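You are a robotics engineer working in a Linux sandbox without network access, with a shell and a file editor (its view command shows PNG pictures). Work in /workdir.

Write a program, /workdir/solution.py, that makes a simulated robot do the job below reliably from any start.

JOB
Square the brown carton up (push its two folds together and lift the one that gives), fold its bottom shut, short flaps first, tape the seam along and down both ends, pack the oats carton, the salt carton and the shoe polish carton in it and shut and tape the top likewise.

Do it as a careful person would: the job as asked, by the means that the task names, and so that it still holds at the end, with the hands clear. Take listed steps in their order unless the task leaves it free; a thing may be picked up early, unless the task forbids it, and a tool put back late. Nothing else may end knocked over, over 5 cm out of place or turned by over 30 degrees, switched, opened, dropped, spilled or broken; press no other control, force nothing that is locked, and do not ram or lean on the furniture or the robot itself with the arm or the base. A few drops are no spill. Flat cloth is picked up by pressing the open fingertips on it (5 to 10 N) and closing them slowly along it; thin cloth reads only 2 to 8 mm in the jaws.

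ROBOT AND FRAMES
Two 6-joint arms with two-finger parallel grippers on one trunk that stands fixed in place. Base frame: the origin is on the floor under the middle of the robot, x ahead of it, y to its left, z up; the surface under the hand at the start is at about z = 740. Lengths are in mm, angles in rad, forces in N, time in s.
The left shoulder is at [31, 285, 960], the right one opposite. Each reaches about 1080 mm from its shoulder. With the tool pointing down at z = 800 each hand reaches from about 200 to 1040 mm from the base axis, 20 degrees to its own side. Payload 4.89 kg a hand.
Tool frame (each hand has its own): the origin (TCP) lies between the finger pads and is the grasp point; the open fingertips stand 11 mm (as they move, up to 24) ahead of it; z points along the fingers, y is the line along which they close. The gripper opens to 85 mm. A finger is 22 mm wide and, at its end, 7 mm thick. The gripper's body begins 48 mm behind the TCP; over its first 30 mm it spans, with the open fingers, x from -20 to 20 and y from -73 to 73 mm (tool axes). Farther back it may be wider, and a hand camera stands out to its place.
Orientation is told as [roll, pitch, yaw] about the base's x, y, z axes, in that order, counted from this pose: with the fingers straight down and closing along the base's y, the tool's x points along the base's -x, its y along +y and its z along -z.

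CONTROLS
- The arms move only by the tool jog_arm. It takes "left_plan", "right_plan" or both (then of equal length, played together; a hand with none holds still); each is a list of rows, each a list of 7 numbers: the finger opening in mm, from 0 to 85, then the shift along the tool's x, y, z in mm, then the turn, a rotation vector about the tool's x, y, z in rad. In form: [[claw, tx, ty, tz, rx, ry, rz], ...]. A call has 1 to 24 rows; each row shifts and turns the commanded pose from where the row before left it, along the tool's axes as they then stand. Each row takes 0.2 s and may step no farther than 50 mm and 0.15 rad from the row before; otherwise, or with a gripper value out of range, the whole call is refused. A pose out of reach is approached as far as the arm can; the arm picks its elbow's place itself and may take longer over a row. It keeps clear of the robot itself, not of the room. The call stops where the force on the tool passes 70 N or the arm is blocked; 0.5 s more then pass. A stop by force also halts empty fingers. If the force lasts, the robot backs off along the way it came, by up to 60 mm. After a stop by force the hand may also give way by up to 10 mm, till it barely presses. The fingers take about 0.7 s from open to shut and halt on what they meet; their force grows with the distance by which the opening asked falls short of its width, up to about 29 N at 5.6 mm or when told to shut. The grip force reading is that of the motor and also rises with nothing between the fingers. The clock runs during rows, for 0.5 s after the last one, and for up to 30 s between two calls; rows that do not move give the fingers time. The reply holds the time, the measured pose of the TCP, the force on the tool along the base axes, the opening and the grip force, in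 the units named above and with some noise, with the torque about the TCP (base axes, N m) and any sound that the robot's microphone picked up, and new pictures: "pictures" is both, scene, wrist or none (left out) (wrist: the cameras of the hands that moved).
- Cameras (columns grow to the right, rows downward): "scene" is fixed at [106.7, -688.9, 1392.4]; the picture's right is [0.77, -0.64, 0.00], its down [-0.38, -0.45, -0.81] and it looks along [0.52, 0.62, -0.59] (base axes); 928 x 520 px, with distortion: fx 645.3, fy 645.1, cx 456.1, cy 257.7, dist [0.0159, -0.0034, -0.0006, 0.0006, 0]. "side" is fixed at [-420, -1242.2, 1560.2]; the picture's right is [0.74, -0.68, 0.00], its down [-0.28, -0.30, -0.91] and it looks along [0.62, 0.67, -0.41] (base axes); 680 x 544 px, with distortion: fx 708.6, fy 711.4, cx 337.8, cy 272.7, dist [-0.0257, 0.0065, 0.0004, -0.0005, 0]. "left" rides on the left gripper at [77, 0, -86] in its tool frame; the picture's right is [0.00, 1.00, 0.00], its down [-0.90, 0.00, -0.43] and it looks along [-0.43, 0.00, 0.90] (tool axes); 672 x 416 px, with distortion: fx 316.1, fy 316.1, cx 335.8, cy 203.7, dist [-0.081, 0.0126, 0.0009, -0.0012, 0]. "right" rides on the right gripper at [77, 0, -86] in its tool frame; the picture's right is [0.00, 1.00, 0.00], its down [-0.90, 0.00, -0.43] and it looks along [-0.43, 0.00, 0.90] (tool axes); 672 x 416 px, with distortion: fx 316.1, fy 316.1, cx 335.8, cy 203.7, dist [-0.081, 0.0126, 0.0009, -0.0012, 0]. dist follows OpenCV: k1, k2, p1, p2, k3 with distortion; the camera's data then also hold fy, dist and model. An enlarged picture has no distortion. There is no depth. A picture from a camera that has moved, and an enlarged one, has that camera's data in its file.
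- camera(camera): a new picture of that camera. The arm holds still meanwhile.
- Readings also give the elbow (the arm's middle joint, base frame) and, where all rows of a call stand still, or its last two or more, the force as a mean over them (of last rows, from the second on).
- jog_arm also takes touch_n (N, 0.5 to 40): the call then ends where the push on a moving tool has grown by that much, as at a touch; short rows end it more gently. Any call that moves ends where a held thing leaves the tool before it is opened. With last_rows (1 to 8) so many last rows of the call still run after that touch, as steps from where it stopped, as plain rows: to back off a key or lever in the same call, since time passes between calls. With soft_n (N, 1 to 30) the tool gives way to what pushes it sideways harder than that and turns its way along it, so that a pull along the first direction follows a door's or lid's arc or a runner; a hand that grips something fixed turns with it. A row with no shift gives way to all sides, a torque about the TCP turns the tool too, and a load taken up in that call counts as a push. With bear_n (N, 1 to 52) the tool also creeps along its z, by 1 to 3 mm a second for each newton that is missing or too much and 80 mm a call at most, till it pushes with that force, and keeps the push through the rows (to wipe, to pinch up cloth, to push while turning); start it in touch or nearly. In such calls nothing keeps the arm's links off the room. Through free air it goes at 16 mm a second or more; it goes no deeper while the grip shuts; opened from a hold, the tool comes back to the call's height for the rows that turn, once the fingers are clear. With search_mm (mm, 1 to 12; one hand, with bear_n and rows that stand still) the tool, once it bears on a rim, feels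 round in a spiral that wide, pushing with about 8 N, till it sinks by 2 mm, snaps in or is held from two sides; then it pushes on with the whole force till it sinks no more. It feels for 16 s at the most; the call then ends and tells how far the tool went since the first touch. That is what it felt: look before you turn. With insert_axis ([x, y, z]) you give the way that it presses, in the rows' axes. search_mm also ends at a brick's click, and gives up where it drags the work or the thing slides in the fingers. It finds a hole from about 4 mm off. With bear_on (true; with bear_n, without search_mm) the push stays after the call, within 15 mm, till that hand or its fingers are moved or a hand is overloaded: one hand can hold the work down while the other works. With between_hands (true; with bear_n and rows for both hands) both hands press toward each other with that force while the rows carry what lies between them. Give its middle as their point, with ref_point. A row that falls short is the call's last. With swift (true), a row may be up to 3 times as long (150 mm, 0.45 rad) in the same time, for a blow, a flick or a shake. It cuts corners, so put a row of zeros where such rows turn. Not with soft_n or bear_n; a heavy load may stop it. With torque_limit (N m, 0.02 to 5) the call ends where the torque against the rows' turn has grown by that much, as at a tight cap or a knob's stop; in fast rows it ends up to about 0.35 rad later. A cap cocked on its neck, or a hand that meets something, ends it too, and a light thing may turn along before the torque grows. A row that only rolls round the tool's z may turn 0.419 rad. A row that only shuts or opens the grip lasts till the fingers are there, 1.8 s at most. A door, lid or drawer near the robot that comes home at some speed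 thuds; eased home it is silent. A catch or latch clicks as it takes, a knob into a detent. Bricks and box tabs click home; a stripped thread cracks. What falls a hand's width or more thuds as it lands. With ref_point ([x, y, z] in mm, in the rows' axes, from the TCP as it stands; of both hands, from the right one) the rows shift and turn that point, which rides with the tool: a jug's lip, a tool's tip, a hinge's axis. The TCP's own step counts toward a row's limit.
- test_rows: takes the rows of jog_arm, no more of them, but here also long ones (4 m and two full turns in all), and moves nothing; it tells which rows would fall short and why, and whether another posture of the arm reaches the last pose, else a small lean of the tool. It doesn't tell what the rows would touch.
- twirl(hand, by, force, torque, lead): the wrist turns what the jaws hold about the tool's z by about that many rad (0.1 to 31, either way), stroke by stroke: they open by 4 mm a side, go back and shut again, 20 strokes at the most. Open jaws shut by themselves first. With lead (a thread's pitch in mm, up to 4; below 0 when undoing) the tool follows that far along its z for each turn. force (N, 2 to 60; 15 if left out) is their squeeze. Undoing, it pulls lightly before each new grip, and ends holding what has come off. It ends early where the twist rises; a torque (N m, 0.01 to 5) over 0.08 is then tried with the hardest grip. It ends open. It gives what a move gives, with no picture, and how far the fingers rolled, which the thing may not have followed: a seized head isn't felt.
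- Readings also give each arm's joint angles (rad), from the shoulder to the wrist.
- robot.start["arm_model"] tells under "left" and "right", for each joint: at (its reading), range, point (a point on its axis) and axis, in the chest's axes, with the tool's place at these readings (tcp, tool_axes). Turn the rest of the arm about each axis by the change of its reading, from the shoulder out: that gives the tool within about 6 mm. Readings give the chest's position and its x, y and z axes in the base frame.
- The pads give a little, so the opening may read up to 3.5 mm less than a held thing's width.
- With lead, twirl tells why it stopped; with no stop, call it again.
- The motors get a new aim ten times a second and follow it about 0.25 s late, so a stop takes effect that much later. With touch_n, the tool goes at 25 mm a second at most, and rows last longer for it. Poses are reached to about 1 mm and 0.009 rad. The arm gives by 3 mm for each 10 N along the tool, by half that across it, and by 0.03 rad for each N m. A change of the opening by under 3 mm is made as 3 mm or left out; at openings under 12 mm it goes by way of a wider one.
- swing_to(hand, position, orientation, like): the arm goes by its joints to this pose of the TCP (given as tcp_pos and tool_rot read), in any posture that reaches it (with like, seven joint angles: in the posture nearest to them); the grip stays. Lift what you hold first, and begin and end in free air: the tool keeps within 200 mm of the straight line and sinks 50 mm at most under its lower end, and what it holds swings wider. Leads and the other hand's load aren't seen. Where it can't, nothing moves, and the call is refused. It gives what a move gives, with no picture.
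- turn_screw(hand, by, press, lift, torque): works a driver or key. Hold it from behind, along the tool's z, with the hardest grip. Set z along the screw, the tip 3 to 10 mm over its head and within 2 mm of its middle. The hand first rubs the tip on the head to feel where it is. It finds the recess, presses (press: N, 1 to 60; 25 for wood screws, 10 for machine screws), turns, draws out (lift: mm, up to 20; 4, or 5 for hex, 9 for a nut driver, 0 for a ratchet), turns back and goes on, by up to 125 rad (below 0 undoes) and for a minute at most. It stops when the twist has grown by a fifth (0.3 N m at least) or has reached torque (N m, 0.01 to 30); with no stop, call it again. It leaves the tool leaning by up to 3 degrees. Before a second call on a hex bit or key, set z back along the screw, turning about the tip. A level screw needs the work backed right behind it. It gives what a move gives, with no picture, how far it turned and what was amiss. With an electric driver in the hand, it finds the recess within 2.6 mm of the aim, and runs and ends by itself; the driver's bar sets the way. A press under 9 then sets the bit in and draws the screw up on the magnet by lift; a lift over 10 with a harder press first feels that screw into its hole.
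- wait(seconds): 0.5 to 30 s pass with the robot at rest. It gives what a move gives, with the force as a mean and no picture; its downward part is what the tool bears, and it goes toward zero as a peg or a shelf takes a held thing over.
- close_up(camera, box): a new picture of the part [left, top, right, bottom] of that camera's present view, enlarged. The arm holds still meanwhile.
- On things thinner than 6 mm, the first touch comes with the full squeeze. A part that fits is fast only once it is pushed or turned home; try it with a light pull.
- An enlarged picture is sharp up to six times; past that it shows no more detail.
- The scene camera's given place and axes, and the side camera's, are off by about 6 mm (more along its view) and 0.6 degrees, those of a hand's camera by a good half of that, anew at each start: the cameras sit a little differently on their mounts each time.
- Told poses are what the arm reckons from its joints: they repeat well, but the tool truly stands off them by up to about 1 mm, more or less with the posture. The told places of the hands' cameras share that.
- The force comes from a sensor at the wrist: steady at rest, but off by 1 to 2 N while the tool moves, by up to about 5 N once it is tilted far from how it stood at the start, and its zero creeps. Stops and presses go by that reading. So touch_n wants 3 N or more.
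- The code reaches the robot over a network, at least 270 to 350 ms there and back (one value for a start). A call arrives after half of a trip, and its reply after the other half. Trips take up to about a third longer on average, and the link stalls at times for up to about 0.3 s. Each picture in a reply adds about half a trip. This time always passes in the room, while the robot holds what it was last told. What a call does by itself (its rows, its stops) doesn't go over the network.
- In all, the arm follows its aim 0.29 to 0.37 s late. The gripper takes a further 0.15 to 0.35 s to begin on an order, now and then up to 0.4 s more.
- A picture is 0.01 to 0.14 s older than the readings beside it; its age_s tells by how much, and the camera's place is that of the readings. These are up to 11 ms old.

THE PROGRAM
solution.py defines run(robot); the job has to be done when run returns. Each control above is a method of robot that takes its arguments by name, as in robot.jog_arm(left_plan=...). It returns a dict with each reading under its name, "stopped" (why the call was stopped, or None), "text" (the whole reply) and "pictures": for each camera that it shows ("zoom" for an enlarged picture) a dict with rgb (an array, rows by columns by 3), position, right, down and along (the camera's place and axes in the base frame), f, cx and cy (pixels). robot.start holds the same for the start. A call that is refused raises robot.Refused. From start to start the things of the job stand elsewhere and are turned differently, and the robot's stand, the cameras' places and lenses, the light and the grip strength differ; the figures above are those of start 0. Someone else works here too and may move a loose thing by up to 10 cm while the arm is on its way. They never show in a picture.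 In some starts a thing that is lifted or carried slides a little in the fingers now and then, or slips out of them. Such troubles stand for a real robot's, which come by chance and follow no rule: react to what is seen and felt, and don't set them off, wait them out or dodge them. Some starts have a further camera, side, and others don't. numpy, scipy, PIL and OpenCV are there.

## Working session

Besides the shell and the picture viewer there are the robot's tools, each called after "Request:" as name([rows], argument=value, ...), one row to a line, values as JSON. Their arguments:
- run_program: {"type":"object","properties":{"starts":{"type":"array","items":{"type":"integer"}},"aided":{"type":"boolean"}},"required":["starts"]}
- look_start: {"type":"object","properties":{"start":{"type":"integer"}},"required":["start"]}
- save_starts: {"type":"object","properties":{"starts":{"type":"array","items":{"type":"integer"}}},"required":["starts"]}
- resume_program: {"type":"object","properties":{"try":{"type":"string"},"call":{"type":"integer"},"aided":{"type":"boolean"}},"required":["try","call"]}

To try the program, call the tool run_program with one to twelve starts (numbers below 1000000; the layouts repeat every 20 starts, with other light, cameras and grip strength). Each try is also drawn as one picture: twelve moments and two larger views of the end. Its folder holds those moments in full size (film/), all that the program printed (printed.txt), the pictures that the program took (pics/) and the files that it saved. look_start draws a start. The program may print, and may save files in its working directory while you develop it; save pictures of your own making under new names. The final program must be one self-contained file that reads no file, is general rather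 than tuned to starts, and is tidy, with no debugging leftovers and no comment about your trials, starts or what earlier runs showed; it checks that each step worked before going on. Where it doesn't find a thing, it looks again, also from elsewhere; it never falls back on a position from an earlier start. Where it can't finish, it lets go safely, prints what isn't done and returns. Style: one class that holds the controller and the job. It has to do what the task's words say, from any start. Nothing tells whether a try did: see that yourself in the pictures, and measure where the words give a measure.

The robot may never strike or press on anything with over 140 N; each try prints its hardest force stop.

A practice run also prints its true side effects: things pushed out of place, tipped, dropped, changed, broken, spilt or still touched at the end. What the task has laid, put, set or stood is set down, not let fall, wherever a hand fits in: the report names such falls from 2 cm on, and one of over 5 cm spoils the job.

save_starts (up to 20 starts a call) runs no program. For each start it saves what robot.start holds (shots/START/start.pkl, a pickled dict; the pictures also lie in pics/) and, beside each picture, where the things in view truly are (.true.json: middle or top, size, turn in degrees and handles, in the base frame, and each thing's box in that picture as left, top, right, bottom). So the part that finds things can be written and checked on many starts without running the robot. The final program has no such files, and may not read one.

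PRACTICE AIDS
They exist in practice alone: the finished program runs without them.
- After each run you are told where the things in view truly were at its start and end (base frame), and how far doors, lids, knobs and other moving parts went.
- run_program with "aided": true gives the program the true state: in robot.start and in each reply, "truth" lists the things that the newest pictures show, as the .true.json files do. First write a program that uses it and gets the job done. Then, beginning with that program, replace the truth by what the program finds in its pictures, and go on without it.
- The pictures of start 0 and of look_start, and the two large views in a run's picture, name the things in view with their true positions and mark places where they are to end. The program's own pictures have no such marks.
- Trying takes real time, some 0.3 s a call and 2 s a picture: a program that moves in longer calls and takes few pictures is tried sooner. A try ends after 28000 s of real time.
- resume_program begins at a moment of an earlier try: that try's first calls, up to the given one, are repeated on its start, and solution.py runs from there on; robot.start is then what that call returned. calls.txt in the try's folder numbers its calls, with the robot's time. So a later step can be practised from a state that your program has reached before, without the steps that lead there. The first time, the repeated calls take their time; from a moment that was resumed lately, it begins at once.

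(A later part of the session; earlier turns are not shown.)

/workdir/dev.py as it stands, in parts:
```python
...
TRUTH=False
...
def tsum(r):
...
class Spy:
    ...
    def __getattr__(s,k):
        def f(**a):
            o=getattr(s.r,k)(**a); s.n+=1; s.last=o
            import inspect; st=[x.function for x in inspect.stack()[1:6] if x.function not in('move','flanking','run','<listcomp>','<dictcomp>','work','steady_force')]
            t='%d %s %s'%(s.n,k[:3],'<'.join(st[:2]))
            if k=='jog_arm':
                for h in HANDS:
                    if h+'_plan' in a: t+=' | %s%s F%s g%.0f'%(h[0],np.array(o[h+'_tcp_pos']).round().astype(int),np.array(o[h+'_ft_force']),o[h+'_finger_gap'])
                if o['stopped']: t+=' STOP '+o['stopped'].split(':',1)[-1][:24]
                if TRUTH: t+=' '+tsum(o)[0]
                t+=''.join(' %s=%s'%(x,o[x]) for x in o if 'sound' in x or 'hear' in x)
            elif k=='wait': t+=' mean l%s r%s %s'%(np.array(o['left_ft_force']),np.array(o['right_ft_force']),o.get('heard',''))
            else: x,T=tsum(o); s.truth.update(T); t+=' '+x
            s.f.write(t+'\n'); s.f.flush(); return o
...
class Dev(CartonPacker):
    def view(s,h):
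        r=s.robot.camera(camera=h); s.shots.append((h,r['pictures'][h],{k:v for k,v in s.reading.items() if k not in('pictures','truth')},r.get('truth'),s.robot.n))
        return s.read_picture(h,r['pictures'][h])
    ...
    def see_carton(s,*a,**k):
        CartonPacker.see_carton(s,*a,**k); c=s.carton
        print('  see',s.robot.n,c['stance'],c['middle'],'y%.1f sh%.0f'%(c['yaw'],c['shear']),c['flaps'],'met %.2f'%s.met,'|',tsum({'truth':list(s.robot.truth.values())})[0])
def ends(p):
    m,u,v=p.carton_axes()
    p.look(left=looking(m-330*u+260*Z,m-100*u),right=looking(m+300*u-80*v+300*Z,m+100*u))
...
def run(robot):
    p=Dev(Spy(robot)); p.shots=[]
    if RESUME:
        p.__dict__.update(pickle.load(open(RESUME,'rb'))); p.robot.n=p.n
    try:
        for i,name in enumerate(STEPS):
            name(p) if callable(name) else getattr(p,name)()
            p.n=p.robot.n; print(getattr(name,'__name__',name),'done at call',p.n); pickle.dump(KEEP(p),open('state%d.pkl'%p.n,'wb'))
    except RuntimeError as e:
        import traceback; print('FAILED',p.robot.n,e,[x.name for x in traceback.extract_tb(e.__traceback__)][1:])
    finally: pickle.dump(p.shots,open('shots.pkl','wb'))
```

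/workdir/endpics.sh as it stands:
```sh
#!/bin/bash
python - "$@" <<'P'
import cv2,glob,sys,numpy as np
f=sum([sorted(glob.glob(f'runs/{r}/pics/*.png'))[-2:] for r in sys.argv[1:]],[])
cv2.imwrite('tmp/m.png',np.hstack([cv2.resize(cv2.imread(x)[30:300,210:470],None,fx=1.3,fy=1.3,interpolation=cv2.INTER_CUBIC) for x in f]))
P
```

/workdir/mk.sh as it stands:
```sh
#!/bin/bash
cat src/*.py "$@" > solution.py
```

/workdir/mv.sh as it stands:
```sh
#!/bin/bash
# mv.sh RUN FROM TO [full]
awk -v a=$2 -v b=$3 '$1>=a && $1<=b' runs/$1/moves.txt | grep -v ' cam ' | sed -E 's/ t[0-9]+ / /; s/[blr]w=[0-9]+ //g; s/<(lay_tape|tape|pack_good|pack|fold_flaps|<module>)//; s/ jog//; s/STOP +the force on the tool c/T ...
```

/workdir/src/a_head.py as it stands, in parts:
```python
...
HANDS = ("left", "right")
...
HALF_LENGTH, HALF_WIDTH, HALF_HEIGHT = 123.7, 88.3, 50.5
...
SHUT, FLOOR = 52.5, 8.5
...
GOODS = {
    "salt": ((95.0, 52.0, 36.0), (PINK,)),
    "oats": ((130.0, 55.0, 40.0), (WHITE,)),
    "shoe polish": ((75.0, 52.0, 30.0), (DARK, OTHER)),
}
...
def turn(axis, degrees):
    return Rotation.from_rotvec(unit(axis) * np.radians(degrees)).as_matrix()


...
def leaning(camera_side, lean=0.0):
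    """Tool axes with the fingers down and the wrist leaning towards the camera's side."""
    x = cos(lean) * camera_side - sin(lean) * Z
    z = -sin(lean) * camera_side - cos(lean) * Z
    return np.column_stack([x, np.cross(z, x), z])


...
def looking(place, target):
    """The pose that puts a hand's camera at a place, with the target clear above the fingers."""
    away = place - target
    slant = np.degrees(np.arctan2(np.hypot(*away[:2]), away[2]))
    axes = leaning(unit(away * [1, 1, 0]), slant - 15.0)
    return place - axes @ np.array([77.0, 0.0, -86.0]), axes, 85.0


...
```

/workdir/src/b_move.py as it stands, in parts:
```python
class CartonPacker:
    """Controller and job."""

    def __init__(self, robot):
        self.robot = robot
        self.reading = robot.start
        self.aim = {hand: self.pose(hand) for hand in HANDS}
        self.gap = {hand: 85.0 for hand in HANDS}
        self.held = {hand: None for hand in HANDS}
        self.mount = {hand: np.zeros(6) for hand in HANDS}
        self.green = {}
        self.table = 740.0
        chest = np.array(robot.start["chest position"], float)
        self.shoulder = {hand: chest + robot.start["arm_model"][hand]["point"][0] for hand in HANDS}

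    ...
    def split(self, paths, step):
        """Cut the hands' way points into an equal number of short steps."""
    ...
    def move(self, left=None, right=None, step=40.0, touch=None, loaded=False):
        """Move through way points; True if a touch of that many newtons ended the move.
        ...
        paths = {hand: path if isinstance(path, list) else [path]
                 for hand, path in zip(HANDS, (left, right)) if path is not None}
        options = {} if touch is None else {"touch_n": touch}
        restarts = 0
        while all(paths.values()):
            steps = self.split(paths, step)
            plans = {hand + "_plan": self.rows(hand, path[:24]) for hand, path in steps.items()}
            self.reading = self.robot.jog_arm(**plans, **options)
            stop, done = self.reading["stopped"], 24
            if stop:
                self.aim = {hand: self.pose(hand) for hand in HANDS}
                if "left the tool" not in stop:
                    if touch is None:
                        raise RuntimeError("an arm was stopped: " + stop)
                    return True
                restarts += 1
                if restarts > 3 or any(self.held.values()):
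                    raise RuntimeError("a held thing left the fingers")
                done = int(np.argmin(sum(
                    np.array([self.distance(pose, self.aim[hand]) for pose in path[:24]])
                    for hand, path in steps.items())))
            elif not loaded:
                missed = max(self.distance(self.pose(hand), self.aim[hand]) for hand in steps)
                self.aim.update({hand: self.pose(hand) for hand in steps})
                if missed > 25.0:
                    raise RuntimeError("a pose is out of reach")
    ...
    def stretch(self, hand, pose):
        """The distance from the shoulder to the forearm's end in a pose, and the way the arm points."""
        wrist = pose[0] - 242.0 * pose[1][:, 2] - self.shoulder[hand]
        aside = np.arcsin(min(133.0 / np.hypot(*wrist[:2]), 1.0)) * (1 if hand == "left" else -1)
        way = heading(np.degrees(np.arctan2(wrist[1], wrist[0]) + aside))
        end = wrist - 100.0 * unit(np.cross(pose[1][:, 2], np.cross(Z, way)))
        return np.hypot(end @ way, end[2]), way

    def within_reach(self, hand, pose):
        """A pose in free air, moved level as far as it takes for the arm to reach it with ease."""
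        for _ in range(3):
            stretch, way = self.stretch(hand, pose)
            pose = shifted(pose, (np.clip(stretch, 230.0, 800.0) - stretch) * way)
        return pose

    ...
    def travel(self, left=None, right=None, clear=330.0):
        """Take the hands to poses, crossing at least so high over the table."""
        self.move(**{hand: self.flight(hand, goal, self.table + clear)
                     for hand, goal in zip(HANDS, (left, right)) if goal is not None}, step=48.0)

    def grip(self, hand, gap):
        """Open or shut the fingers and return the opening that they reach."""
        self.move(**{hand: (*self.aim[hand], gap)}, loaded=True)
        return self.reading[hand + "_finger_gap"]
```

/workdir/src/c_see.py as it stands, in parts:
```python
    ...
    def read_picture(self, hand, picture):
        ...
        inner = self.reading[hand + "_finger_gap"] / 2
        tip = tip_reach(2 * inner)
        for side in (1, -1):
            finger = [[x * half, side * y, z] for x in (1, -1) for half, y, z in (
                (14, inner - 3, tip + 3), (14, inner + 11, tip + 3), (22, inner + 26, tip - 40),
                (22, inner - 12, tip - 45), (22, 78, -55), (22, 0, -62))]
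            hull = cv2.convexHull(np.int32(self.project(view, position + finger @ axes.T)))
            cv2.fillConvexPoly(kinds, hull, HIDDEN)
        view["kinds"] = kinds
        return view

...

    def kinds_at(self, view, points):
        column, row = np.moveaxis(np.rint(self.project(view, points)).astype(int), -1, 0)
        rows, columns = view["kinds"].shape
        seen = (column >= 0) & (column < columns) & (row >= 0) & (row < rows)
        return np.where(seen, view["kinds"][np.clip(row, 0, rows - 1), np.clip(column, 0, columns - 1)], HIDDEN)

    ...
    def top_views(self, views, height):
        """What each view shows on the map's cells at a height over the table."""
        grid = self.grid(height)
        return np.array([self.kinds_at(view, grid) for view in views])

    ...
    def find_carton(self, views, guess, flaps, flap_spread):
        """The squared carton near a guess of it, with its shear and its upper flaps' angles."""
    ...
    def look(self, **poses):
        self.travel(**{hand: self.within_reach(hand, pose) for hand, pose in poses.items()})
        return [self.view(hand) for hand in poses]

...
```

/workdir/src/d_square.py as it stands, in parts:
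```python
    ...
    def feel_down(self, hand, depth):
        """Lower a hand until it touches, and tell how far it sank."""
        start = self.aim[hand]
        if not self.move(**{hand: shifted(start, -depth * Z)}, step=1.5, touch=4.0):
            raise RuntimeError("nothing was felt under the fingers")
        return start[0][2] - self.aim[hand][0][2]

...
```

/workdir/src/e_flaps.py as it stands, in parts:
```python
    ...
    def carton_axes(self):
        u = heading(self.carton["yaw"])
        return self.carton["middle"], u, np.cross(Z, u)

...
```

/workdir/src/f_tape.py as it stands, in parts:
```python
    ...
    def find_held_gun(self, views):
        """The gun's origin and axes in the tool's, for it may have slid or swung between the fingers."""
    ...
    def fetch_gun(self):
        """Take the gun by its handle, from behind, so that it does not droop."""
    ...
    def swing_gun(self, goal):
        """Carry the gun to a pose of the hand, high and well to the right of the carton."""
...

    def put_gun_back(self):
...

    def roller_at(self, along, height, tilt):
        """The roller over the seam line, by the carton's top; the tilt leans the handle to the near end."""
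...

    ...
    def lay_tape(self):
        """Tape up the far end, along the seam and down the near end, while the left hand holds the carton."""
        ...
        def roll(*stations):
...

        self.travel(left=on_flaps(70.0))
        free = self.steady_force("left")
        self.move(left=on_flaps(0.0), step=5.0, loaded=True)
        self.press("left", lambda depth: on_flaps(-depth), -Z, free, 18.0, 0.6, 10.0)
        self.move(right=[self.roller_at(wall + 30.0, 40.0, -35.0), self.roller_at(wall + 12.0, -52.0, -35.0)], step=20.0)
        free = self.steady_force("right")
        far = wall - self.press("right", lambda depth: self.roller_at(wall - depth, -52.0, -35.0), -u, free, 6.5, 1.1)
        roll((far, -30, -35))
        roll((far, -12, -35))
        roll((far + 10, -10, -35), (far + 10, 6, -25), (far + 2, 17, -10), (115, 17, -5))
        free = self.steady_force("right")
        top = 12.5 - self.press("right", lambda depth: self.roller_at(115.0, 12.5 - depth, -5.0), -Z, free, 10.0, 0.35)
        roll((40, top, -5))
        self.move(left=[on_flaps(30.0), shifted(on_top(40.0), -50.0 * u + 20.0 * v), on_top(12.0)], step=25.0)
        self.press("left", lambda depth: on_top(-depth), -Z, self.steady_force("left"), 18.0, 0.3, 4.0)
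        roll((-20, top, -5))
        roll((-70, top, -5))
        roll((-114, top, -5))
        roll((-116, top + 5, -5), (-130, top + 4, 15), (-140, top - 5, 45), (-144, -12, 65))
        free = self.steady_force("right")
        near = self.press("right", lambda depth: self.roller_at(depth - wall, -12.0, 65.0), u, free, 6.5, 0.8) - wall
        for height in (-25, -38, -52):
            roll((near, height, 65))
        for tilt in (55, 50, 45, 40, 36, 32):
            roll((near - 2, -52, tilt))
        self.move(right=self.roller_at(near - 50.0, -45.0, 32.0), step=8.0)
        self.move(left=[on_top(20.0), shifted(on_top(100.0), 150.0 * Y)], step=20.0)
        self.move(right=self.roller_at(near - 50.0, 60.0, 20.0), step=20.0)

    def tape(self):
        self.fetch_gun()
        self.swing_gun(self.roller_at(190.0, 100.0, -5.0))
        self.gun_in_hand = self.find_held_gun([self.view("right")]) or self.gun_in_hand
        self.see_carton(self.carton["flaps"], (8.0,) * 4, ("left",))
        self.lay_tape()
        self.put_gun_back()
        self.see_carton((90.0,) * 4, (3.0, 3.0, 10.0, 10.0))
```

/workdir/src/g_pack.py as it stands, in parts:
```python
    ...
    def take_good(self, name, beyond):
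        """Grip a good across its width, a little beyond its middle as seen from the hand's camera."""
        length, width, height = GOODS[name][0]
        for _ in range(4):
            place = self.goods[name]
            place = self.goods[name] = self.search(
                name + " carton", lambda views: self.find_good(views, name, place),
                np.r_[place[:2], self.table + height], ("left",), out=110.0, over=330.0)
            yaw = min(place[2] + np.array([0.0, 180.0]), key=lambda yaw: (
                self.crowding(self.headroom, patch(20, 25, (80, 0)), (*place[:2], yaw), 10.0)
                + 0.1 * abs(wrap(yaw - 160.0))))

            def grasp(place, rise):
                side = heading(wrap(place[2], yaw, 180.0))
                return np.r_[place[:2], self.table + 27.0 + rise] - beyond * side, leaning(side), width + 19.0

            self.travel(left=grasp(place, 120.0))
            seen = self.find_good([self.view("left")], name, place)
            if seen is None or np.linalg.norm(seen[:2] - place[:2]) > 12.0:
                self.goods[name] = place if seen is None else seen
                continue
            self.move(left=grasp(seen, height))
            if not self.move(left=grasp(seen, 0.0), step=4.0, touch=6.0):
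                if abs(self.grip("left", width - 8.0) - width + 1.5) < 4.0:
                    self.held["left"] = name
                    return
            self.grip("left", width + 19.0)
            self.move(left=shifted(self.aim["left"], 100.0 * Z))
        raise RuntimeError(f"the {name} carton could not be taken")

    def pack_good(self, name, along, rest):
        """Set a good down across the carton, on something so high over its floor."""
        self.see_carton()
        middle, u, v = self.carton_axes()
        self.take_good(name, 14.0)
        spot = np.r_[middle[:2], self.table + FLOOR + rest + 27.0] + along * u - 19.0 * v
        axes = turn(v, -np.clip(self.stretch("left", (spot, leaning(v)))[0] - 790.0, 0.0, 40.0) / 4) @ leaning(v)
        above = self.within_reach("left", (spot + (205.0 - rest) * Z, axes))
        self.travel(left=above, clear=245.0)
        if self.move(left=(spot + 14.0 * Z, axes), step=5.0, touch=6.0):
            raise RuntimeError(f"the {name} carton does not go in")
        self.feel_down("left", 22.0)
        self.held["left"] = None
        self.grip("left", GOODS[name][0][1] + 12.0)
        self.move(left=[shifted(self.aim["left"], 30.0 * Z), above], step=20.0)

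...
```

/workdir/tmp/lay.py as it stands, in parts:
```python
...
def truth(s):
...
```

```bash
cd /workdir && r=$(ls runs | tail -1); ./mv.sh $r 79 200 | grep -v ' press' | sed -E 's/ c\[[^]]*\] y-45.0//' | head -40;  grep wai runs/$r/moves.txt | cut -c1-100; ./endpics.sh $r
```

```text
79 travel | l[552 -130 1014] F[-0.1 0.2 -0.4] g85 
80 wai lay_tape mean l[0.2 -0.3 -0.4] r[1.8 -0.2 -7.8] 
81 lay_tape | l[551 -130 949] F[1.9 -2.5 9.9] g88 
86 lay_tape | r[800 -379 1017] F[2. -0.7 -7.5] g22 
87 wai lay_tape mean l[0.9 -0.7 17.6] r[1.9 -0.7 -7.5] 
92 roll | r[788 -368 1040] F[5.7 -4.8 -9.8] g22 heard=rip
93 roll | r[789 -368 1058] F[5.7 -4.7 -9. ] g22 heard=rip
94 roll | r[755 -333 1116] F[2.1 -0.6 -7.3] g22 
95 roll | r[716 -293 1136] F[2.1 -0.8 -7.6] g22 
96 wai lay_tape mean l[0.4 0. 17.8] r[2. -0.8 -7.7] 
105 roll | r[664 -241 1131] F[3.2 -1.6 2.3] g22 heard=rip, rip
106 lay_tape | l[558 -121 977] F[-0.4 -0.5 -0.8] g0 STOP the held thing left the heard=rip
107 lay_tape | l[634 -116 968] F[1.6 -0.4 0.2] g0 
108 wai lay_tape mean l[0.9 -0.4 0.3] r[2.4 0. -6.8] 
115 roll | r[620 -199 1131] F[2.8 -1. 5.3] g22 heard=rip, rip, rip
116 roll | r[585 -163 1131] F[2.8 -1.6 4.8] g22 heard=rip, rip
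117 roll | r[554 -131 1131] F[3.4 -1. 3. ] g22 heard=rip, rip
118 roll | r[492 -69 1134] F[1.8 -0.2 -7.3] g22 
119 roll | r[432 -7 1096] F[2. 0.5 -7. ] g22 
120 roll | r[387 38 1030] F[2.3 0.6 -6.4] g22 
121 roll | r[385 39 1027] F[1.9 0.9 -6.6] g22 
122 wai lay_tape mean l[0.2 0.6 16.3] r[1.9 1.1 -6.5] 
127 roll | r[391 34 1014] F[-2.8 5.4 -4.3] g22 heard=rip
128 roll | r[391 33 1001] F[-1.8 6. -4.6] g22 heard=rip
129 roll | r[391 34 987] F[-2.6 4.6 -4.2] g22 
130 roll | r[406 19 1012] F[0.6 3.8 -6.6] g22 
131 roll | r[414 10 1024] F[0.3 2.7 -7.1] g22 
132 roll | r[424 0 1036] F[0.5 2.4 -8.1] g22 
133 roll | r[434 -10 1044] F[0.4 2. -7.1] g22 heard=snap
134 roll | r[442 -18 1052] F[-1.6 4.6 -6.6] g22 
135 roll | r[450 -26 1058] F[-2.1 4.8 -6.4] g22 
136 lay_tape | r[418 7 1063] F[2.3 0.2 -7.4] g22 
137 lay_tape | l[635 34 1055] F[1.1 -0.9 0.2] g0 
138 lay_tape | r[446 -20 1182] F[1.9 0.8 -7.5] g22 
139 swing_gun<put_gun_back | r[538 -447 1171] F[1.3 0.9 -6.1] g22 
140 swing_gun<put_gun_back | r[572 -597 806] F[1.7 0.4 -5.7] g22 
141 put_gun_back | r[571 -599 776] F[1.6 0.4 -5.9] g22 
142 put_gun_back | r[572 -599 771] F[1.6 0.9 -5.8] g22 TOUCH 
143 grip<put_gun_back | r[572 -599 771] F[1.5 0.5 -1.6] g61 
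144 put_gun_back | r[572 -598 861] F[0.7 0.1 -2.4] g61 
80 wai lay_tape<<module> mean l[ 0.2 -0.3 -0.4] r[ 1.8 -0.2 -7.8] 
83 wai press<lay_tape mean l[ 1.3 -1.1 12.6] r[ 1.9 -0.2 -7.5] 
85 wai press<lay_tape mean l[ 1.  -0.7 17.9] r[ 1.8  0.  -7.4] 
87 wai lay_tape<<module> mean l[ 0.9 -0.7 17.6] r[ 1.9 -0.7 -7.5] 
89 wai press<lay_tape mean l[ 0.9 -0.8 18. ] r[ 1.6 -0.3 -7.8] 
91 wai press<lay_tape mean l[ 0.1  0.1 17.5] r[ 5.8 -4.7 -9.1] 
96 wai lay_tape<<module> mean l[ 0.4  0.  17.8] r[ 2.  -0.8 -7.7] 
98 wai press<lay_tape mean l[ 0.6  0.  18.2] r[ 2.   0.2 -7.6] 
100 wai press<lay_tape mean l[ 1.  -0.6 17.5] r[ 2.6 -0.4  0. ] 
102 wai press<lay_tape mean l[ 1.  -0.4 17.9] r[ 2.5 -0.3  0.2] 
104 wai press<lay_tape mean l[ 1.  -0.5 17.8] r[3.  0.  2.1] 
108 wai lay_tape<<module> mean l[ 0.9 -0.4  0.3] r[ 2.4  0.  -6.8] 
110 wai press<lay_tape mean l[-0.1 -0.2  8.2] r[ 2.3 -0.2 -7.1] 
112 wai press<lay_tape mean l[-0.9  0.6 14.2] r[ 2.1 -0.2 -7.3] 
114 wai press<lay_tape mean l[ 0.2  1.6 16.1] r[ 2.6  0.  -7.4] 
122 wai lay_tape<<module> mean l[ 0.2  0.6 16.3] r[ 1.9  1.1 -6.5] 
124 wai press<lay_tape mean l[ 0.7  0.3 16.3] r[-0.5  3.9 -6. ] 
126 wai press<lay_tape mean l[ 1.4 -0.2 15.9] r[-2.9  4.7 -4.9] 
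```

View /workdir/tmp/m.png

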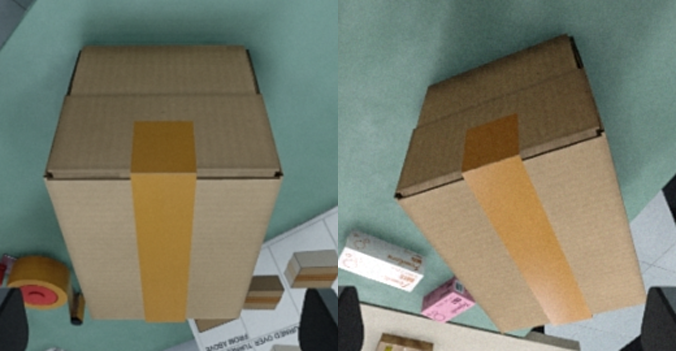

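```bash
cd /workdir && python - <<'E'
s=open('src/a_head.py').read()
s=s.replace('''class CartonPacker:''','''class Trouble(Exception):
    """A step did not go as it should."""


class CartonPacker:''')
s=s.replace('''        self.green = {}
''','''        self.green = {}
        self.heard = ""
''')
open('src/a_head.py','w').write(s)
import glob
for f in glob.glob('src/*.py')+['dev.py']:
    s=open(f).read().replace('RuntimeError','Trouble'); open(f,'w').write(s)

s=open('src/b_move.py').read()
s=s.replace('''            stop, done = self.reading["stopped"], 24
''','''            self.heard += str(self.reading.get("heard", ""))
            stop, done = self.reading["stopped"], 24
''')
s=s.replace('''                if restarts > 3 or any(self.held.values()):
''','''                if restarts > 3 or any(self.held[hand] and hand + ":" in stop for hand in HANDS):
''')
open('src/b_move.py','w').write(s)

s=open('src/c_see.py').read()
s=s.replace('''        view["kinds"] = kinds
''','''        view["kinds"], view["warmth"] = kinds, red - blue
''')
s=s.replace('''    def kinds_at(self, view, points):
''','''    def sample(self, view, points, layer="kinds"):
''').replace('''view["kinds"][np.clip(row, 0, rows - 1)''','''view[layer][np.clip(row, 0, rows - 1)''').replace('self.kinds_at(','self.sample(')
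open('src/c_see.py','w').write(s)

s=open('src/f_tape.py').read()
s=s.replace('''        roll((far, -30, -35))
        roll((far, -12, -35))
        roll((far + 10''','''        roll((far, -12, -35), (far + 10''')
s=s.replace('''        roll((-20, top, -5))
        roll((-70, top, -5))
        roll((-114, top, -5))
        roll((-116''','''        roll((-114, top, -5))
        roll((-116''')
s=s.replace('''        for height in (-25, -38, -52):
            roll((near, height, 65))
        for tilt in (55, 50, 45, 40, 36, 32):
            roll((near - 2, -52, tilt))
''','''        roll((near, -52, 65))
        self.heard = ""
        for tilt in (45, 38, 33, 28, 23):
            if "snap" not in self.heard:
                roll((near - 2, -52, tilt))
''')
s=s.replace("self.roller_at(near - 50.0, -45.0, 32.0)","self.roller_at(near - 50.0, -45.0, 35.0)")
a=s.index('    def tape(self')
s=s[:a]+'''    def tape_lies(self):
        """Whether tape shows on both sides of the seam's whole length, and down both ends."""
        middle, u, v = self.carton_axes()
        views = self.look(left=looking(middle - 330.0 * u + 260.0 * Z, middle - 100.0 * u),
                          right=looking(middle + 300.0 * u - 80.0 * v + 300.0 * Z, middle + 100.0 * u))
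        seen = self.find_carton(views, self.carton, (90.0,) * 4, (2.0,) * 4)
        if seen is None:
            return False
        self.carton = seen
        middle, u, v = self.carton_axes()

        def taped(view, spots):
            return np.all([self.sample(view, spots + 10.0 * side, "warmth")
                           - self.sample(view, spots + 50.0 * side, "warmth") > 0.15 for side in (v, -v)], axis=0)

        seam = middle + SHUT * Z + np.outer(np.linspace(-110.0, 110.0, 23), u)
        end = middle + np.outer(SHUT - np.linspace(15.0, 45.0, 5), Z)
        return (np.any([taped(view, seam) for view in views], axis=0).all()
                and all(taped(view, end + side * HALF_LENGTH * u).all() for view, side in zip(views, (-1, 1))))

    def tape(self):
        for _ in range(3):
            self.fetch_gun()
            self.swing_gun(self.roller_at(190.0, 100.0, -20.0))
            self.gun_in_hand = self.find_held_gun([self.view("right")]) or self.gun_in_hand
            self.see_carton(self.carton["flaps"], (8.0,) * 4, ("left",))
            self.lay_tape()
            self.put_gun_back()
            if self.tape_lies():
                return
        raise Trouble("the tape does not lie along the seam and down both ends")

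'''
open('src/f_tape.py','w').write(s)

s=open('src/g_pack.py').read()
s=s.replace('self.grip("left", width - 8.0)','self.grip("left", 0.0)')
a=s.index('    def pack_good(self')
s=s[:a]+'''    def inside(self, along, across, height):
        """The left hand in the open carton, so high over its floor; it leans where it would not reach."""
        middle, u, v = self.carton_axes()
        spot = np.r_[middle[:2], self.table + FLOOR + 27.0] + along * u + across * v
        lean = np.clip(self.stretch("left", (spot, leaning(v)))[0] - 790.0, 0.0, 40.0) / 4
        return self.within_reach("left", (spot + (height - 27.0) * Z, turn(v, -lean) @ leaning(v)), 830.0)

    def pack_good(self, name, end):
        """Set a good down across the carton, and push it on to one end unless it goes in the middle."""
        self.see_carton()
        self.take_good(name, 14.0)
        along = 38.0 * end
        self.travel(left=self.inside(along, -19.0, 232.0), clear=245.0)
        self.view("left")
        if self.move(left=self.inside(along, -19.0, 41.0), step=5.0, touch=6.0):
            raise Trouble(f"the {name} carton does not go in")
        self.feel_down("left", 26.0)
        self.held["left"] = None
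        self.grip("left", GOODS[name][0][1] + 12.0)
        self.move(left=self.inside(along, -19.0, 80.0), step=15.0)
        if end:
            self.move(left=(*self.inside(-16.0 * end, -14.0, 80.0), 0.0), step=10.0)
            self.move(left=[self.inside(-16.0 * end, -14.0, 38.0), self.inside(44.0 * end, -14.0, 38.0)],
                      step=5.0, touch=8.0)
            self.move(left=self.inside(25.0 * end, -19.0, 80.0), step=15.0)
        self.move(left=[self.inside(0.0, -19.0, 100.0), self.inside(0.0, -19.0, 232.0)], step=20.0)
        self.move(left=(*self.inside(0.0, -19.0, 260.0), 85.0))
        self.view("left")

    def pack(self):
        for name, end in (("oats", -1), ("salt", 1), ("shoe polish", 0)):
            self.pack_good(name, end)
'''
open('src/g_pack.py','w').write(s)
s=open('src/b_move.py').read()
s=s.replace('def within_reach(self, hand, pose):','def within_reach(self, hand, pose, most=800.0):').replace('230.0, 800.0)','230.0, most)')
open('src/b_move.py','w').write(s)
s=open('dev.py').read()
s=s.replace("o['stopped'].split(':',1)[-1][:24]","o['stopped'][:44]")
s=s.replace("def ends(p):","""    def tape_lies(s):
        r=CartonPacker.tape_lies(s); print('  tape',s.robot.n,r); return r
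def ends(p):""")
s=s.replace("""        print('  see',s.robot.n""","""        print('  see',s.robot.n""").replace("""print('  see',s.robot.n,c['stance'],c['middle'],'y%.1f sh%.0f'%(c['yaw'],c['shear']),c['flaps'],'met %.2f'%s.met,'|',tsum({'truth':list(s.robot.truth.values())})[0])""","""print(s.robot.n,'see',c['stance'],c['middle'],'y%.1f sh%.0f'%(c['yaw'],c['shear']),c['flaps'],'met %.2f'%s.met,'|',tsum({'truth':list(s.robot.truth.values())})[0],file=s.robot.f)""")
s=s.replace("print(getattr(name,'__name__',name),'done at call',p.n);","print(getattr(name,'__name__',name),p.n,end='; ');")
open('dev.py','w').write(s)
E
sed -i 's/s\/STOP +the force on the tool c\/TOUCH\//s\/STOP [a-z]*:? ?the force on the tool c[a-z ]*\/TOUCH\//' mv.sh
cat > t.py <<'E'
RESUME=None; TRUTH=True
STEPS=['survey','square','stand_bottom_up','fold_flaps','tape','stand_upright','pack','fold_flaps','tape']
E
./mk.sh dev.py t.py; python -c "import solution"; grep -n "left the" -r runs/0*/printed.txt | head -3 | cut -c1-250
```

```text
runs/008_start12/printed.txt:25:[60.6]  | r [ 595.  -170.3  906.7] err [0. 0. 0.] 0.0d F [-1.2 -0.3  3.2] gap 59.5 STOP stopped in row 8 (right hand): the held thing left the tool; the comma
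runs/020_start12/printed.txt:1:[226.1]  | l [ 501.6  -94.8 1009.5] err [0. 0. 0.] 0.0d F [ 0.1 -0.4 -1.2] gap 85.0 STOP stopped in row 3 (left hand): the held thing left the tool; the comman
runs/021_start12/printed.txt:1:[224.9]  | l [ 527.9 -120.4  974.2] err [0. 0. 0.] 0.0d F [-0.1 -0.3 -1.1] gap 85.0 STOP stopped in row 1 (left hand): the held thing left the tool; the comman
```

```bash
cd /workdir && sed -i 's/hand + ":" in stop/f"({hand} hand)" in stop/' src/b_move.py && sed -i "s/o\['stopped'\]\[:44\]/o['stopped'][11:58]/" dev.py && sed -i 's/s\/STOP \[a-z\]\*:? ?the force on the tool c\[a-z \]\*\/TOUCH\//s\/STOP [^:]*: the force on the[a-z ]*\/TOUCH \//' mv.sh && ./mk.sh dev.py t.py
```

```text
(no output)
```

Request:
run_program(starts=[0,1,2,3], aided=true)

```text
start 0: the program crashed; ended at 4 s after 1 calls; force stops 0; side effects: none; picture: runs/036_start0/film.png
truly, at the start (base frame, mm): brown carton middle [553.0, -139.0, 742.0], turned -83.0 degrees; oats carton middle [715.0, 93.0, 760.0], turned 119.0 degrees; brown carton inside top [509.0, -145.0, 828.0], turned -83.0 degrees; salt carton middle [513.0, 136.0, 758.0], turned -109.0 degrees; shoe polish carton middle [421.0, 36.0, 755.0], turned -93.0 degrees; brown carton back wall middle [574.0, -308.0, 752.0], turned to 178.0 degrees (shut 90.0, open 0.0); brown carton right wall middle [579.0, -343.0, 745.0], turned to 2.0 degrees (shut 90.0, open 0.0); brown carton back top flap middle [668.0, -296.0, 752.0], turned to 0.0 degrees (shut 90.0, open 0.0); brown carton back bottom flap middle [481.0, -319.0, 752.0], turned to 0.0 degrees (shut 90.0, open 0.0); brown carton right top flap middle [668.0, -331.0, 745.0], turned to -0.0 degrees (shut 90.0, open 0.0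); brown carton right bottom flap middle [490.0, -354.0, 745.0], turned to -0.0 degrees (shut 90.0, open 0.0); eight tile middle [540.0, 360.0, 777.0], turned -90.0 degrees; leaflet middle [835.0, -231.0, 873.0], turned -89.0 degrees; seven tile middle [610.0, 360.0, 777.0], turned -90.0 degrees; brown carton front top flap middle [646.0, -127.0, 742.0], turned to 0.0 degrees (shut 90.0, open 0.0); brown carton front bottom flap middle [460.0, -151.0, 742.0], turned to 0.0 degrees (shut 90.0, open 0.0)
truly, at the end (base frame, mm): brown carton middle [553.0, -139.0, 742.0], turned -83.0 degrees; oats carton middle [715.0, 93.0, 760.0], turned 119.0 degrees; brown carton inside top [509.0, -145.0, 828.0], turned -83.0 degrees; salt carton middle [513.0, 136.0, 758.0], turned -109.0 degrees; shoe polish carton middle [421.0, 36.0, 755.0], turned -93.0 degrees; leaflet middle [835.0, -231.0, 873.0], turned -89.0 degrees; brown carton back wall middle [574.0, -308.0, 752.0], turned to 178.0 degrees (shut 90.0, open 0.0); brown carton back top flap middle [668.0, -296.0, 752.0], turned to 0.0 degrees (shut 90.0, open 0.0)
truly, parts that move: brown carton back wall turns from 90 (shut) to 0 (open) degrees: 178 at the start, 178 to 178 on the way, 178 at the end; brown carton right wall turns from 90 (shut) to 0 (open) degrees: 2 at the start, 2 to 2 on the way, 2 at the end; brown carton back top flap turns from 90 (shut) to 0 (open) degrees: 0 at the start, 0 to 0 on the way, 0 at the end; brown carton back bottom flap turns from 90 (shut) to 0 (open) degrees: 0 at the start, 0 to 0 on the way, 0 at the end; brown carton right top flap turns from 90 (shut) to 0 (open) degrees: -0 at the start, -0 to -0 on the way, -0 at the end; brown carton right bottom flap turns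 from 90 (shut) to 0 (open) degrees: -0 at the start, -0 to -0 on the way, -0 at the end; brown carton front top flap turns from 90 (shut) to 0 (open) degrees: 0 at the start, 0 to 0 on the way, 0 at the end; brown carton front bottom flap turns from 90 (shut) to 0 (open) degrees: 0 at the start, 0 to 0 on the way, 0 at the end
Traceback (most recent call last):
  File "solution.py", line 1110, in run
    name(p) if callable(name) else getattr(p,name)()
                                   ~~~~~~~~~~~~~~~^^
  File "solution.py", line 549, in survey
    views = self.look(left=over(620.0, 60.0, -130.0), right=over(620.0, -400.0, -250.0))
  File "solution.py", line 525, in look
    self.travel(**{hand: self.within_reach(hand, pose) for hand, pose in poses.items()})
    ~~~~~~~~~~~^^^^^^^^^^^^^^^^^^^^^^^^^^^^^^^^^^^^^^^^^^^^^^^^^^^^^^^^^^^^^^^^^^^^^^^^^
  File "solution.py", line 278, in travel
    self.move(**{hand: self.flight(hand, goal, self.table + clear)
    ~~~~~~~~~^^^^^^^^^^^^^^^^^^^^^^^^^^^^^^^^^^^^^^^^^^^^^^^^^^^^^
  File "solution.py", line 219, in move
    self.heard += str(self.reading.get("heard", ""))
    ^^^^^^^^^^
AttributeError: 'Dev' object has no attribute 'heard'. Did you mean: 'held'?

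During handling of the above exception, another exception occurred:

Traceback (most recent call last):
  File "solution.py", line 1112, in run
    except Trouble as e:
           ^^^^^^^
NameError: name 'Trouble' is not defined

start 1: the program crashed; ended at 4 s after 1 calls; force stops 0; side effects: none; picture: runs/036_start1/film.png
truly, at the start (base frame, mm): brown carton middle [650.0, -183.0, 742.0], turned -81.0 degrees; oats carton middle [666.0, -9.0, 760.0], turned 177.0 degrees; brown carton inside top [606.0, -190.0, 828.0], turned -81.0 degrees; salt carton middle [691.0, 111.0, 758.0], turned -3.0 degrees; shoe polish carton middle [841.0, -98.0, 755.0], turned -175.0 degrees; brown carton right bottom flap middle [593.0, -399.0, 745.0], turned to -0.0 degrees (shut 90.0, open 0.0); brown carton back bottom flap middle [584.0, -365.0, 752.0], turned to 0.0 degrees (shut 90.0, open 0.0); brown carton right wall middle [682.0, -385.0, 745.0], turned to 2.0 degrees (shut 90.0, open 0.0); brown carton back wall middle [677.0, -351.0, 752.0], turned to 178.0 degrees (shut 90.0, open 0.0); eight tile middle [690.0, 360.0, 777.0], turned -90.0 degrees; seven tile middle [760.0, 360.0, 777.0], turned -90.0 degrees; red tape gun middle [772.0, -584.0, 769.0], turned 22.0 degrees; brown carton right top flap middle [771.0, -371.0, 745.0], turned to -0.0 degrees (shut 90.0, open 0.0); three tile middle [690.0, 410.0, 777.0], turned -90.0 degrees; brown carton back top flap middle [769.0, -336.0, 752.0], turned to 0.0 degrees (shut 90.0, open 0.0); six tile middle [760.0, 410.0, 777.0], turned -90.0 degrees
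truly, at the end (base frame, mm): brown carton middle [650.0, -183.0, 742.0], turned -81.0 degrees; oats carton middle [666.0, -9.0, 760.0], turned 177.0 degrees; brown carton inside top [606.0, -190.0, 828.0], turned -81.0 degrees; salt carton middle [691.0, 111.0, 758.0], turned -3.0 degrees; shoe polish carton middle [841.0, -98.0, 755.0], turned -175.0 degrees; brown carton back bottom flap middle [584.0, -365.0, 752.0], turned to 0.0 degrees (shut 90.0, open 0.0); brown carton back wall middle [677.0, -351.0, 752.0], turned to 178.0 degrees (shut 90.0, open 0.0)
truly, parts that move: brown carton right bottom flap turns from 90 (shut) to 0 (open) degrees: -0 at the start, -0 to -0 on the way, -0 at the end; brown carton back bottom flap turns from 90 (shut) to 0 (open) degrees: 0 at the start, 0 to 0 on the way, 0 at the end; brown carton right wall turns from 90 (shut) to 0 (open) degrees: 2 at the start, 2 to 2 on the way, 2 at the end; brown carton back wall turns from 90 (shut) to 0 (open) degrees: 178 at the start, 178 to 178 on the way, 178 at the end; brown carton right top flap turns from 90 (shut) to 0 (open) degrees: -0 at the start, -0 to -0 on the way, -0 at the end; brown carton back top flap turns from 90 (shut) to 0 (open) degrees: 0 at the start, 0 to 0 on the way, 0 at the end
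Traceback (most recent call last):
  File "solution.py", line 1110, in run
    name(p) if callable(name) else getattr(p,name)()
                                   ~~~~~~~~~~~~~~~^^
  File "solution.py", line 549, in survey
    views = self.look(left=over(620.0, 60.0, -130.0), right=over(620.0, -400.0, -250.0))
  File "solution.py", line 525, in look
    self.travel(**{hand: self.within_reach(hand, pose) for hand, pose in poses.items()})
    ~~~~~~~~~~~^^^^^^^^^^^^^^^^^^^^^^^^^^^^^^^^^^^^^^^^^^^^^^^^^^^^^^^^^^^^^^^^^^^^^^^^^
  File "solution.py", line 278, in travel
    self.move(**{hand: self.flight(hand, goal, self.table + clear)
    ~~~~~~~~~^^^^^^^^^^^^^^^^^^^^^^^^^^^^^^^^^^^^^^^^^^^^^^^^^^^^^
  File "solution.py", line 219, in move
    self.heard += str(self.reading.get("heard", ""))
    ^^^^^^^^^^
AttributeError: 'Dev' object has no attribute 'heard'. Did you mean: 'held'?

During handling of the above exception, another exception occurred:

Traceback (most recent call last):
  File "solution.py", line 1112, in run
    except Trouble as e:
           ^^^^^^^
NameError: name 'Trouble' is not defined

start 2: the program crashed; ended at 4 s after 1 calls; force stops 0; side effects: none; picture: runs/036_start2/film.png
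truly, at the start (base frame, mm): brown carton middle [611.0, -37.0, 742.0], turned -103.0 degrees; oats carton middle [796.0, 183.0, 760.0], turned -124.0 degrees; brown carton inside top [567.0, -27.0, 828.0], turned -103.0 degrees; salt carton middle [617.0, 203.0, 758.0], turned 56.0 degrees; shoe polish carton middle [464.0, 182.0, 755.0], turned -113.0 degrees; brown carton back wall middle [572.0, -203.0, 752.0], turned to 178.0 degrees (shut 90.0, open 0.0); brown carton back top flap middle [664.0, -224.0, 752.0], turned to 0.0 degrees (shut 90.0, open 0.0); brown carton back bottom flap middle [481.0, -181.0, 752.0], turned to 0.0 degrees (shut 90.0, open 0.0); brown carton right bottom flap middle [477.0, -217.0, 745.0], turned to -0.0 degrees (shut 90.0, open 0.0); red tape gun middle [642.0, -481.0, 769.0], turned -4.0 degrees; brown carton front top flap middle [702.0, -58.0, 742.0], turned to 0.0 degrees (shut 90.0, open 0.0); eight tile middle [590.0, 460.0, 777.0], turned -90.0 degrees; seven tile middle [660.0, 460.0, 777.0], turned -90.0 degrees; brown carton left top flap middle [706.0, -23.0, 749.0], turned to 0.0 degrees (shut 90.0, open 0.0); brown carton left wall middle [618.0, -3.0, 749.0], turned to 2.0 degrees (shut 90.0, open 0.0); brown carton front bottom flap middle [519.0, -16.0, 742.0], turned to 0.0 degrees (shut 90.0, open 0.0)
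truly, at the end (base frame, mm): brown carton middle [611.0, -37.0, 742.0], turned -103.0 degrees; oats carton middle [796.0, 183.0, 760.0], turned -124.0 degrees; brown carton inside top [567.0, -27.0, 828.0], turned -103.0 degrees; salt carton middle [617.0, 203.0, 758.0], turned 56.0 degrees; shoe polish carton middle [464.0, 182.0, 755.0], turned -113.0 degrees
truly, parts that move: brown carton back wall turns from 90 (shut) to 0 (open) degrees: 178 at the start, 178 to 178 on the way, 178 at the end; brown carton back top flap turns from 90 (shut) to 0 (open) degrees: 0 at the start, 0 to 0 on the way, 0 at the end; brown carton back bottom flap turns from 90 (shut) to 0 (open) degrees: 0 at the start, 0 to 0 on the way, 0 at the end; brown carton right bottom flap turns from 90 (shut) to 0 (open) degrees: -0 at the start, -0 to -0 on the way, -0 at the end; brown carton front top flap turns from 90 (shut) to 0 (open) degrees: 0 at the start, 0 to 0 on the way, 0 at the end; brown carton left top flap turns from 90 (shut) to 0 (open) degrees: 0 at the start, 0 to 0 on the way, 0 at the end; brown carton left wall turns from 90 (shut) to 0 (open) degrees: 2 at the start, 2 to 2 on the way, 2 at the end; brown carton front bottom flap turns from 90 (shut) to 0 (open) degrees: 0 at the start, 0 to 0 on the way, 0 at the end
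Traceback (most recent call last):
  File "solution.py", line 1110, in run
    name(p) if callable(name) else getattr(p,name)()
                                   ~~~~~~~~~~~~~~~^^
  File "solution.py", line 549, in survey
    views = self.look(left=over(620.0, 60.0, -130.0), right=over(620.0, -400.0, -250.0))
  File "solution.py", line 525, in look
    self.travel(**{hand: self.within_reach(hand, pose) for hand, pose in poses.items()})
    ~~~~~~~~~~~^^^^^^^^^^^^^^^^^^^^^^^^^^^^^^^^^^^^^^^^^^^^^^^^^^^^^^^^^^^^^^^^^^^^^^^^^
  File "solution.py", line 278, in travel
    self.move(**{hand: self.flight(hand, goal, self.table + clear)
    ~~~~~~~~~^^^^^^^^^^^^^^^^^^^^^^^^^^^^^^^^^^^^^^^^^^^^^^^^^^^^^
  File "solution.py", line 219, in move
    self.heard += str(self.reading.get("heard", ""))
    ^^^^^^^^^^
AttributeError: 'Dev' object has no attribute 'heard'. Did you mean: 'held'?

During handling of the above exception, another exception occurred:

Traceback (most recent call last):
  File "solution.py", line 1112, in run
    except Trouble as e:
           ^^^^^^^
NameError: name 'Trouble' is not defined

start 3: the program crashed; ended at 4 s after 1 calls; force stops 0; side effects: none; picture: runs/036_start3/film.png
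truly, at the start (base frame, mm): brown carton middle [529.0, -165.0, 742.0], turned -58.0 degrees; oats carton middle [839.0, 87.0, 760.0], turned 120.0 degrees; brown carton inside top [492.0, -189.0, 828.0], turned -58.0 degrees; salt carton middle [660.0, 174.0, 758.0], turned 149.0 degrees; shoe polish carton middle [675.0, 75.0, 755.0], turned -161.0 degrees; red tape gun middle [668.0, -507.0, 769.0], turned 1.0 degrees; brown carton right wall middle [639.0, -338.0, 745.0], turned to 2.0 degrees (shut 90.0, open 0.0); brown carton back wall middle [620.0, -308.0, 752.0], turned to 178.0 degrees (shut 90.0, open 0.0); brown carton right bottom flap middle [563.0, -386.0, 745.0], turned to -0.0 degrees (shut 90.0, open 0.0); seven tile middle [660.0, 410.0, 777.0], turned -90.0 degrees; brown carton back bottom flap middle [541.0, -359.0, 752.0], turned to 0.0 degrees (shut 90.0, open 0.0); eight tile middle [590.0, 410.0, 777.0], turned -90.0 degrees; brown carton right top flap middle [715.0, -290.0, 745.0], turned to -0.0 degrees (shut 90.0, open 0.0); brown carton back top flap middle [699.0, -258.0, 752.0], turned to 0.0 degrees (shut 90.0, open 0.0); six tile middle [660.0, 460.0, 777.0], turned -90.0 degrees; three tile middle [590.0, 460.0, 777.0], turned -90.0 degrees
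truly, at the end (base frame, mm): brown carton middle [529.0, -165.0, 742.0], turned -58.0 degrees; oats carton middle [839.0, 87.0, 760.0], turned 120.0 degrees; brown carton inside top [492.0, -189.0, 828.0], turned -58.0 degrees; salt carton middle [660.0, 174.0, 758.0], turned 149.0 degrees; shoe polish carton middle [675.0, 75.0, 755.0], turned -161.0 degrees; brown carton back wall middle [620.0, -308.0, 752.0], turned to 178.0 degrees (shut 90.0, open 0.0)
truly, parts that move: brown carton right wall turns from 90 (shut) to 0 (open) degrees: 2 at the start, 2 to 2 on the way, 2 at the end; brown carton back wall turns from 90 (shut) to 0 (open) degrees: 178 at the start, 178 to 178 on the way, 178 at the end; brown carton right bottom flap turns from 90 (shut) to 0 (open) degrees: -0 at the start, -0 to -0 on the way, -0 at the end; brown carton back bottom flap turns from 90 (shut) to 0 (open) degrees: 0 at the start, 0 to 0 on the way, 0 at the end; brown carton right top flap turns from 90 (shut) to 0 (open) degrees: -0 at the start, -0 to -0 on the way, -0 at the end; brown carton back top flap turns from 90 (shut) to 0 (open) degrees: 0 at the start, 0 to 0 on the way, 0 at the end
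Traceback (most recent call last):
  File "solution.py", line 1110, in run
    name(p) if callable(name) else getattr(p,name)()
                                   ~~~~~~~~~~~~~~~^^
  File "solution.py", line 549, in survey
    views = self.look(left=over(620.0, 60.0, -130.0), right=over(620.0, -400.0, -250.0))
  File "solution.py", line 525, in look
    self.travel(**{hand: self.within_reach(hand, pose) for hand, pose in poses.items()})
    ~~~~~~~~~~~^^^^^^^^^^^^^^^^^^^^^^^^^^^^^^^^^^^^^^^^^^^^^^^^^^^^^^^^^^^^^^^^^^^^^^^^^
  File "solution.py", line 278, in travel
    self.move(**{hand: self.flight(hand, goal, self.table + clear)
    ~~~~~~~~~^^^^^^^^^^^^^^^^^^^^^^^^^^^^^^^^^^^^^^^^^^^^^^^^^^^^^
  File "solution.py", line 219, in move
    self.heard += str(self.reading.get("heard", ""))
    ^^^^^^^^^^
AttributeError: 'Dev' object has no attribute 'heard'. Did you mean: 'held'?

During handling of the above exception, another exception occurred:

Traceback (most recent call last):
  File "solution.py", line 1112, in run
    except Trouble as e:
           ^^^^^^^
NameError: name 'Trouble' is not defined
```

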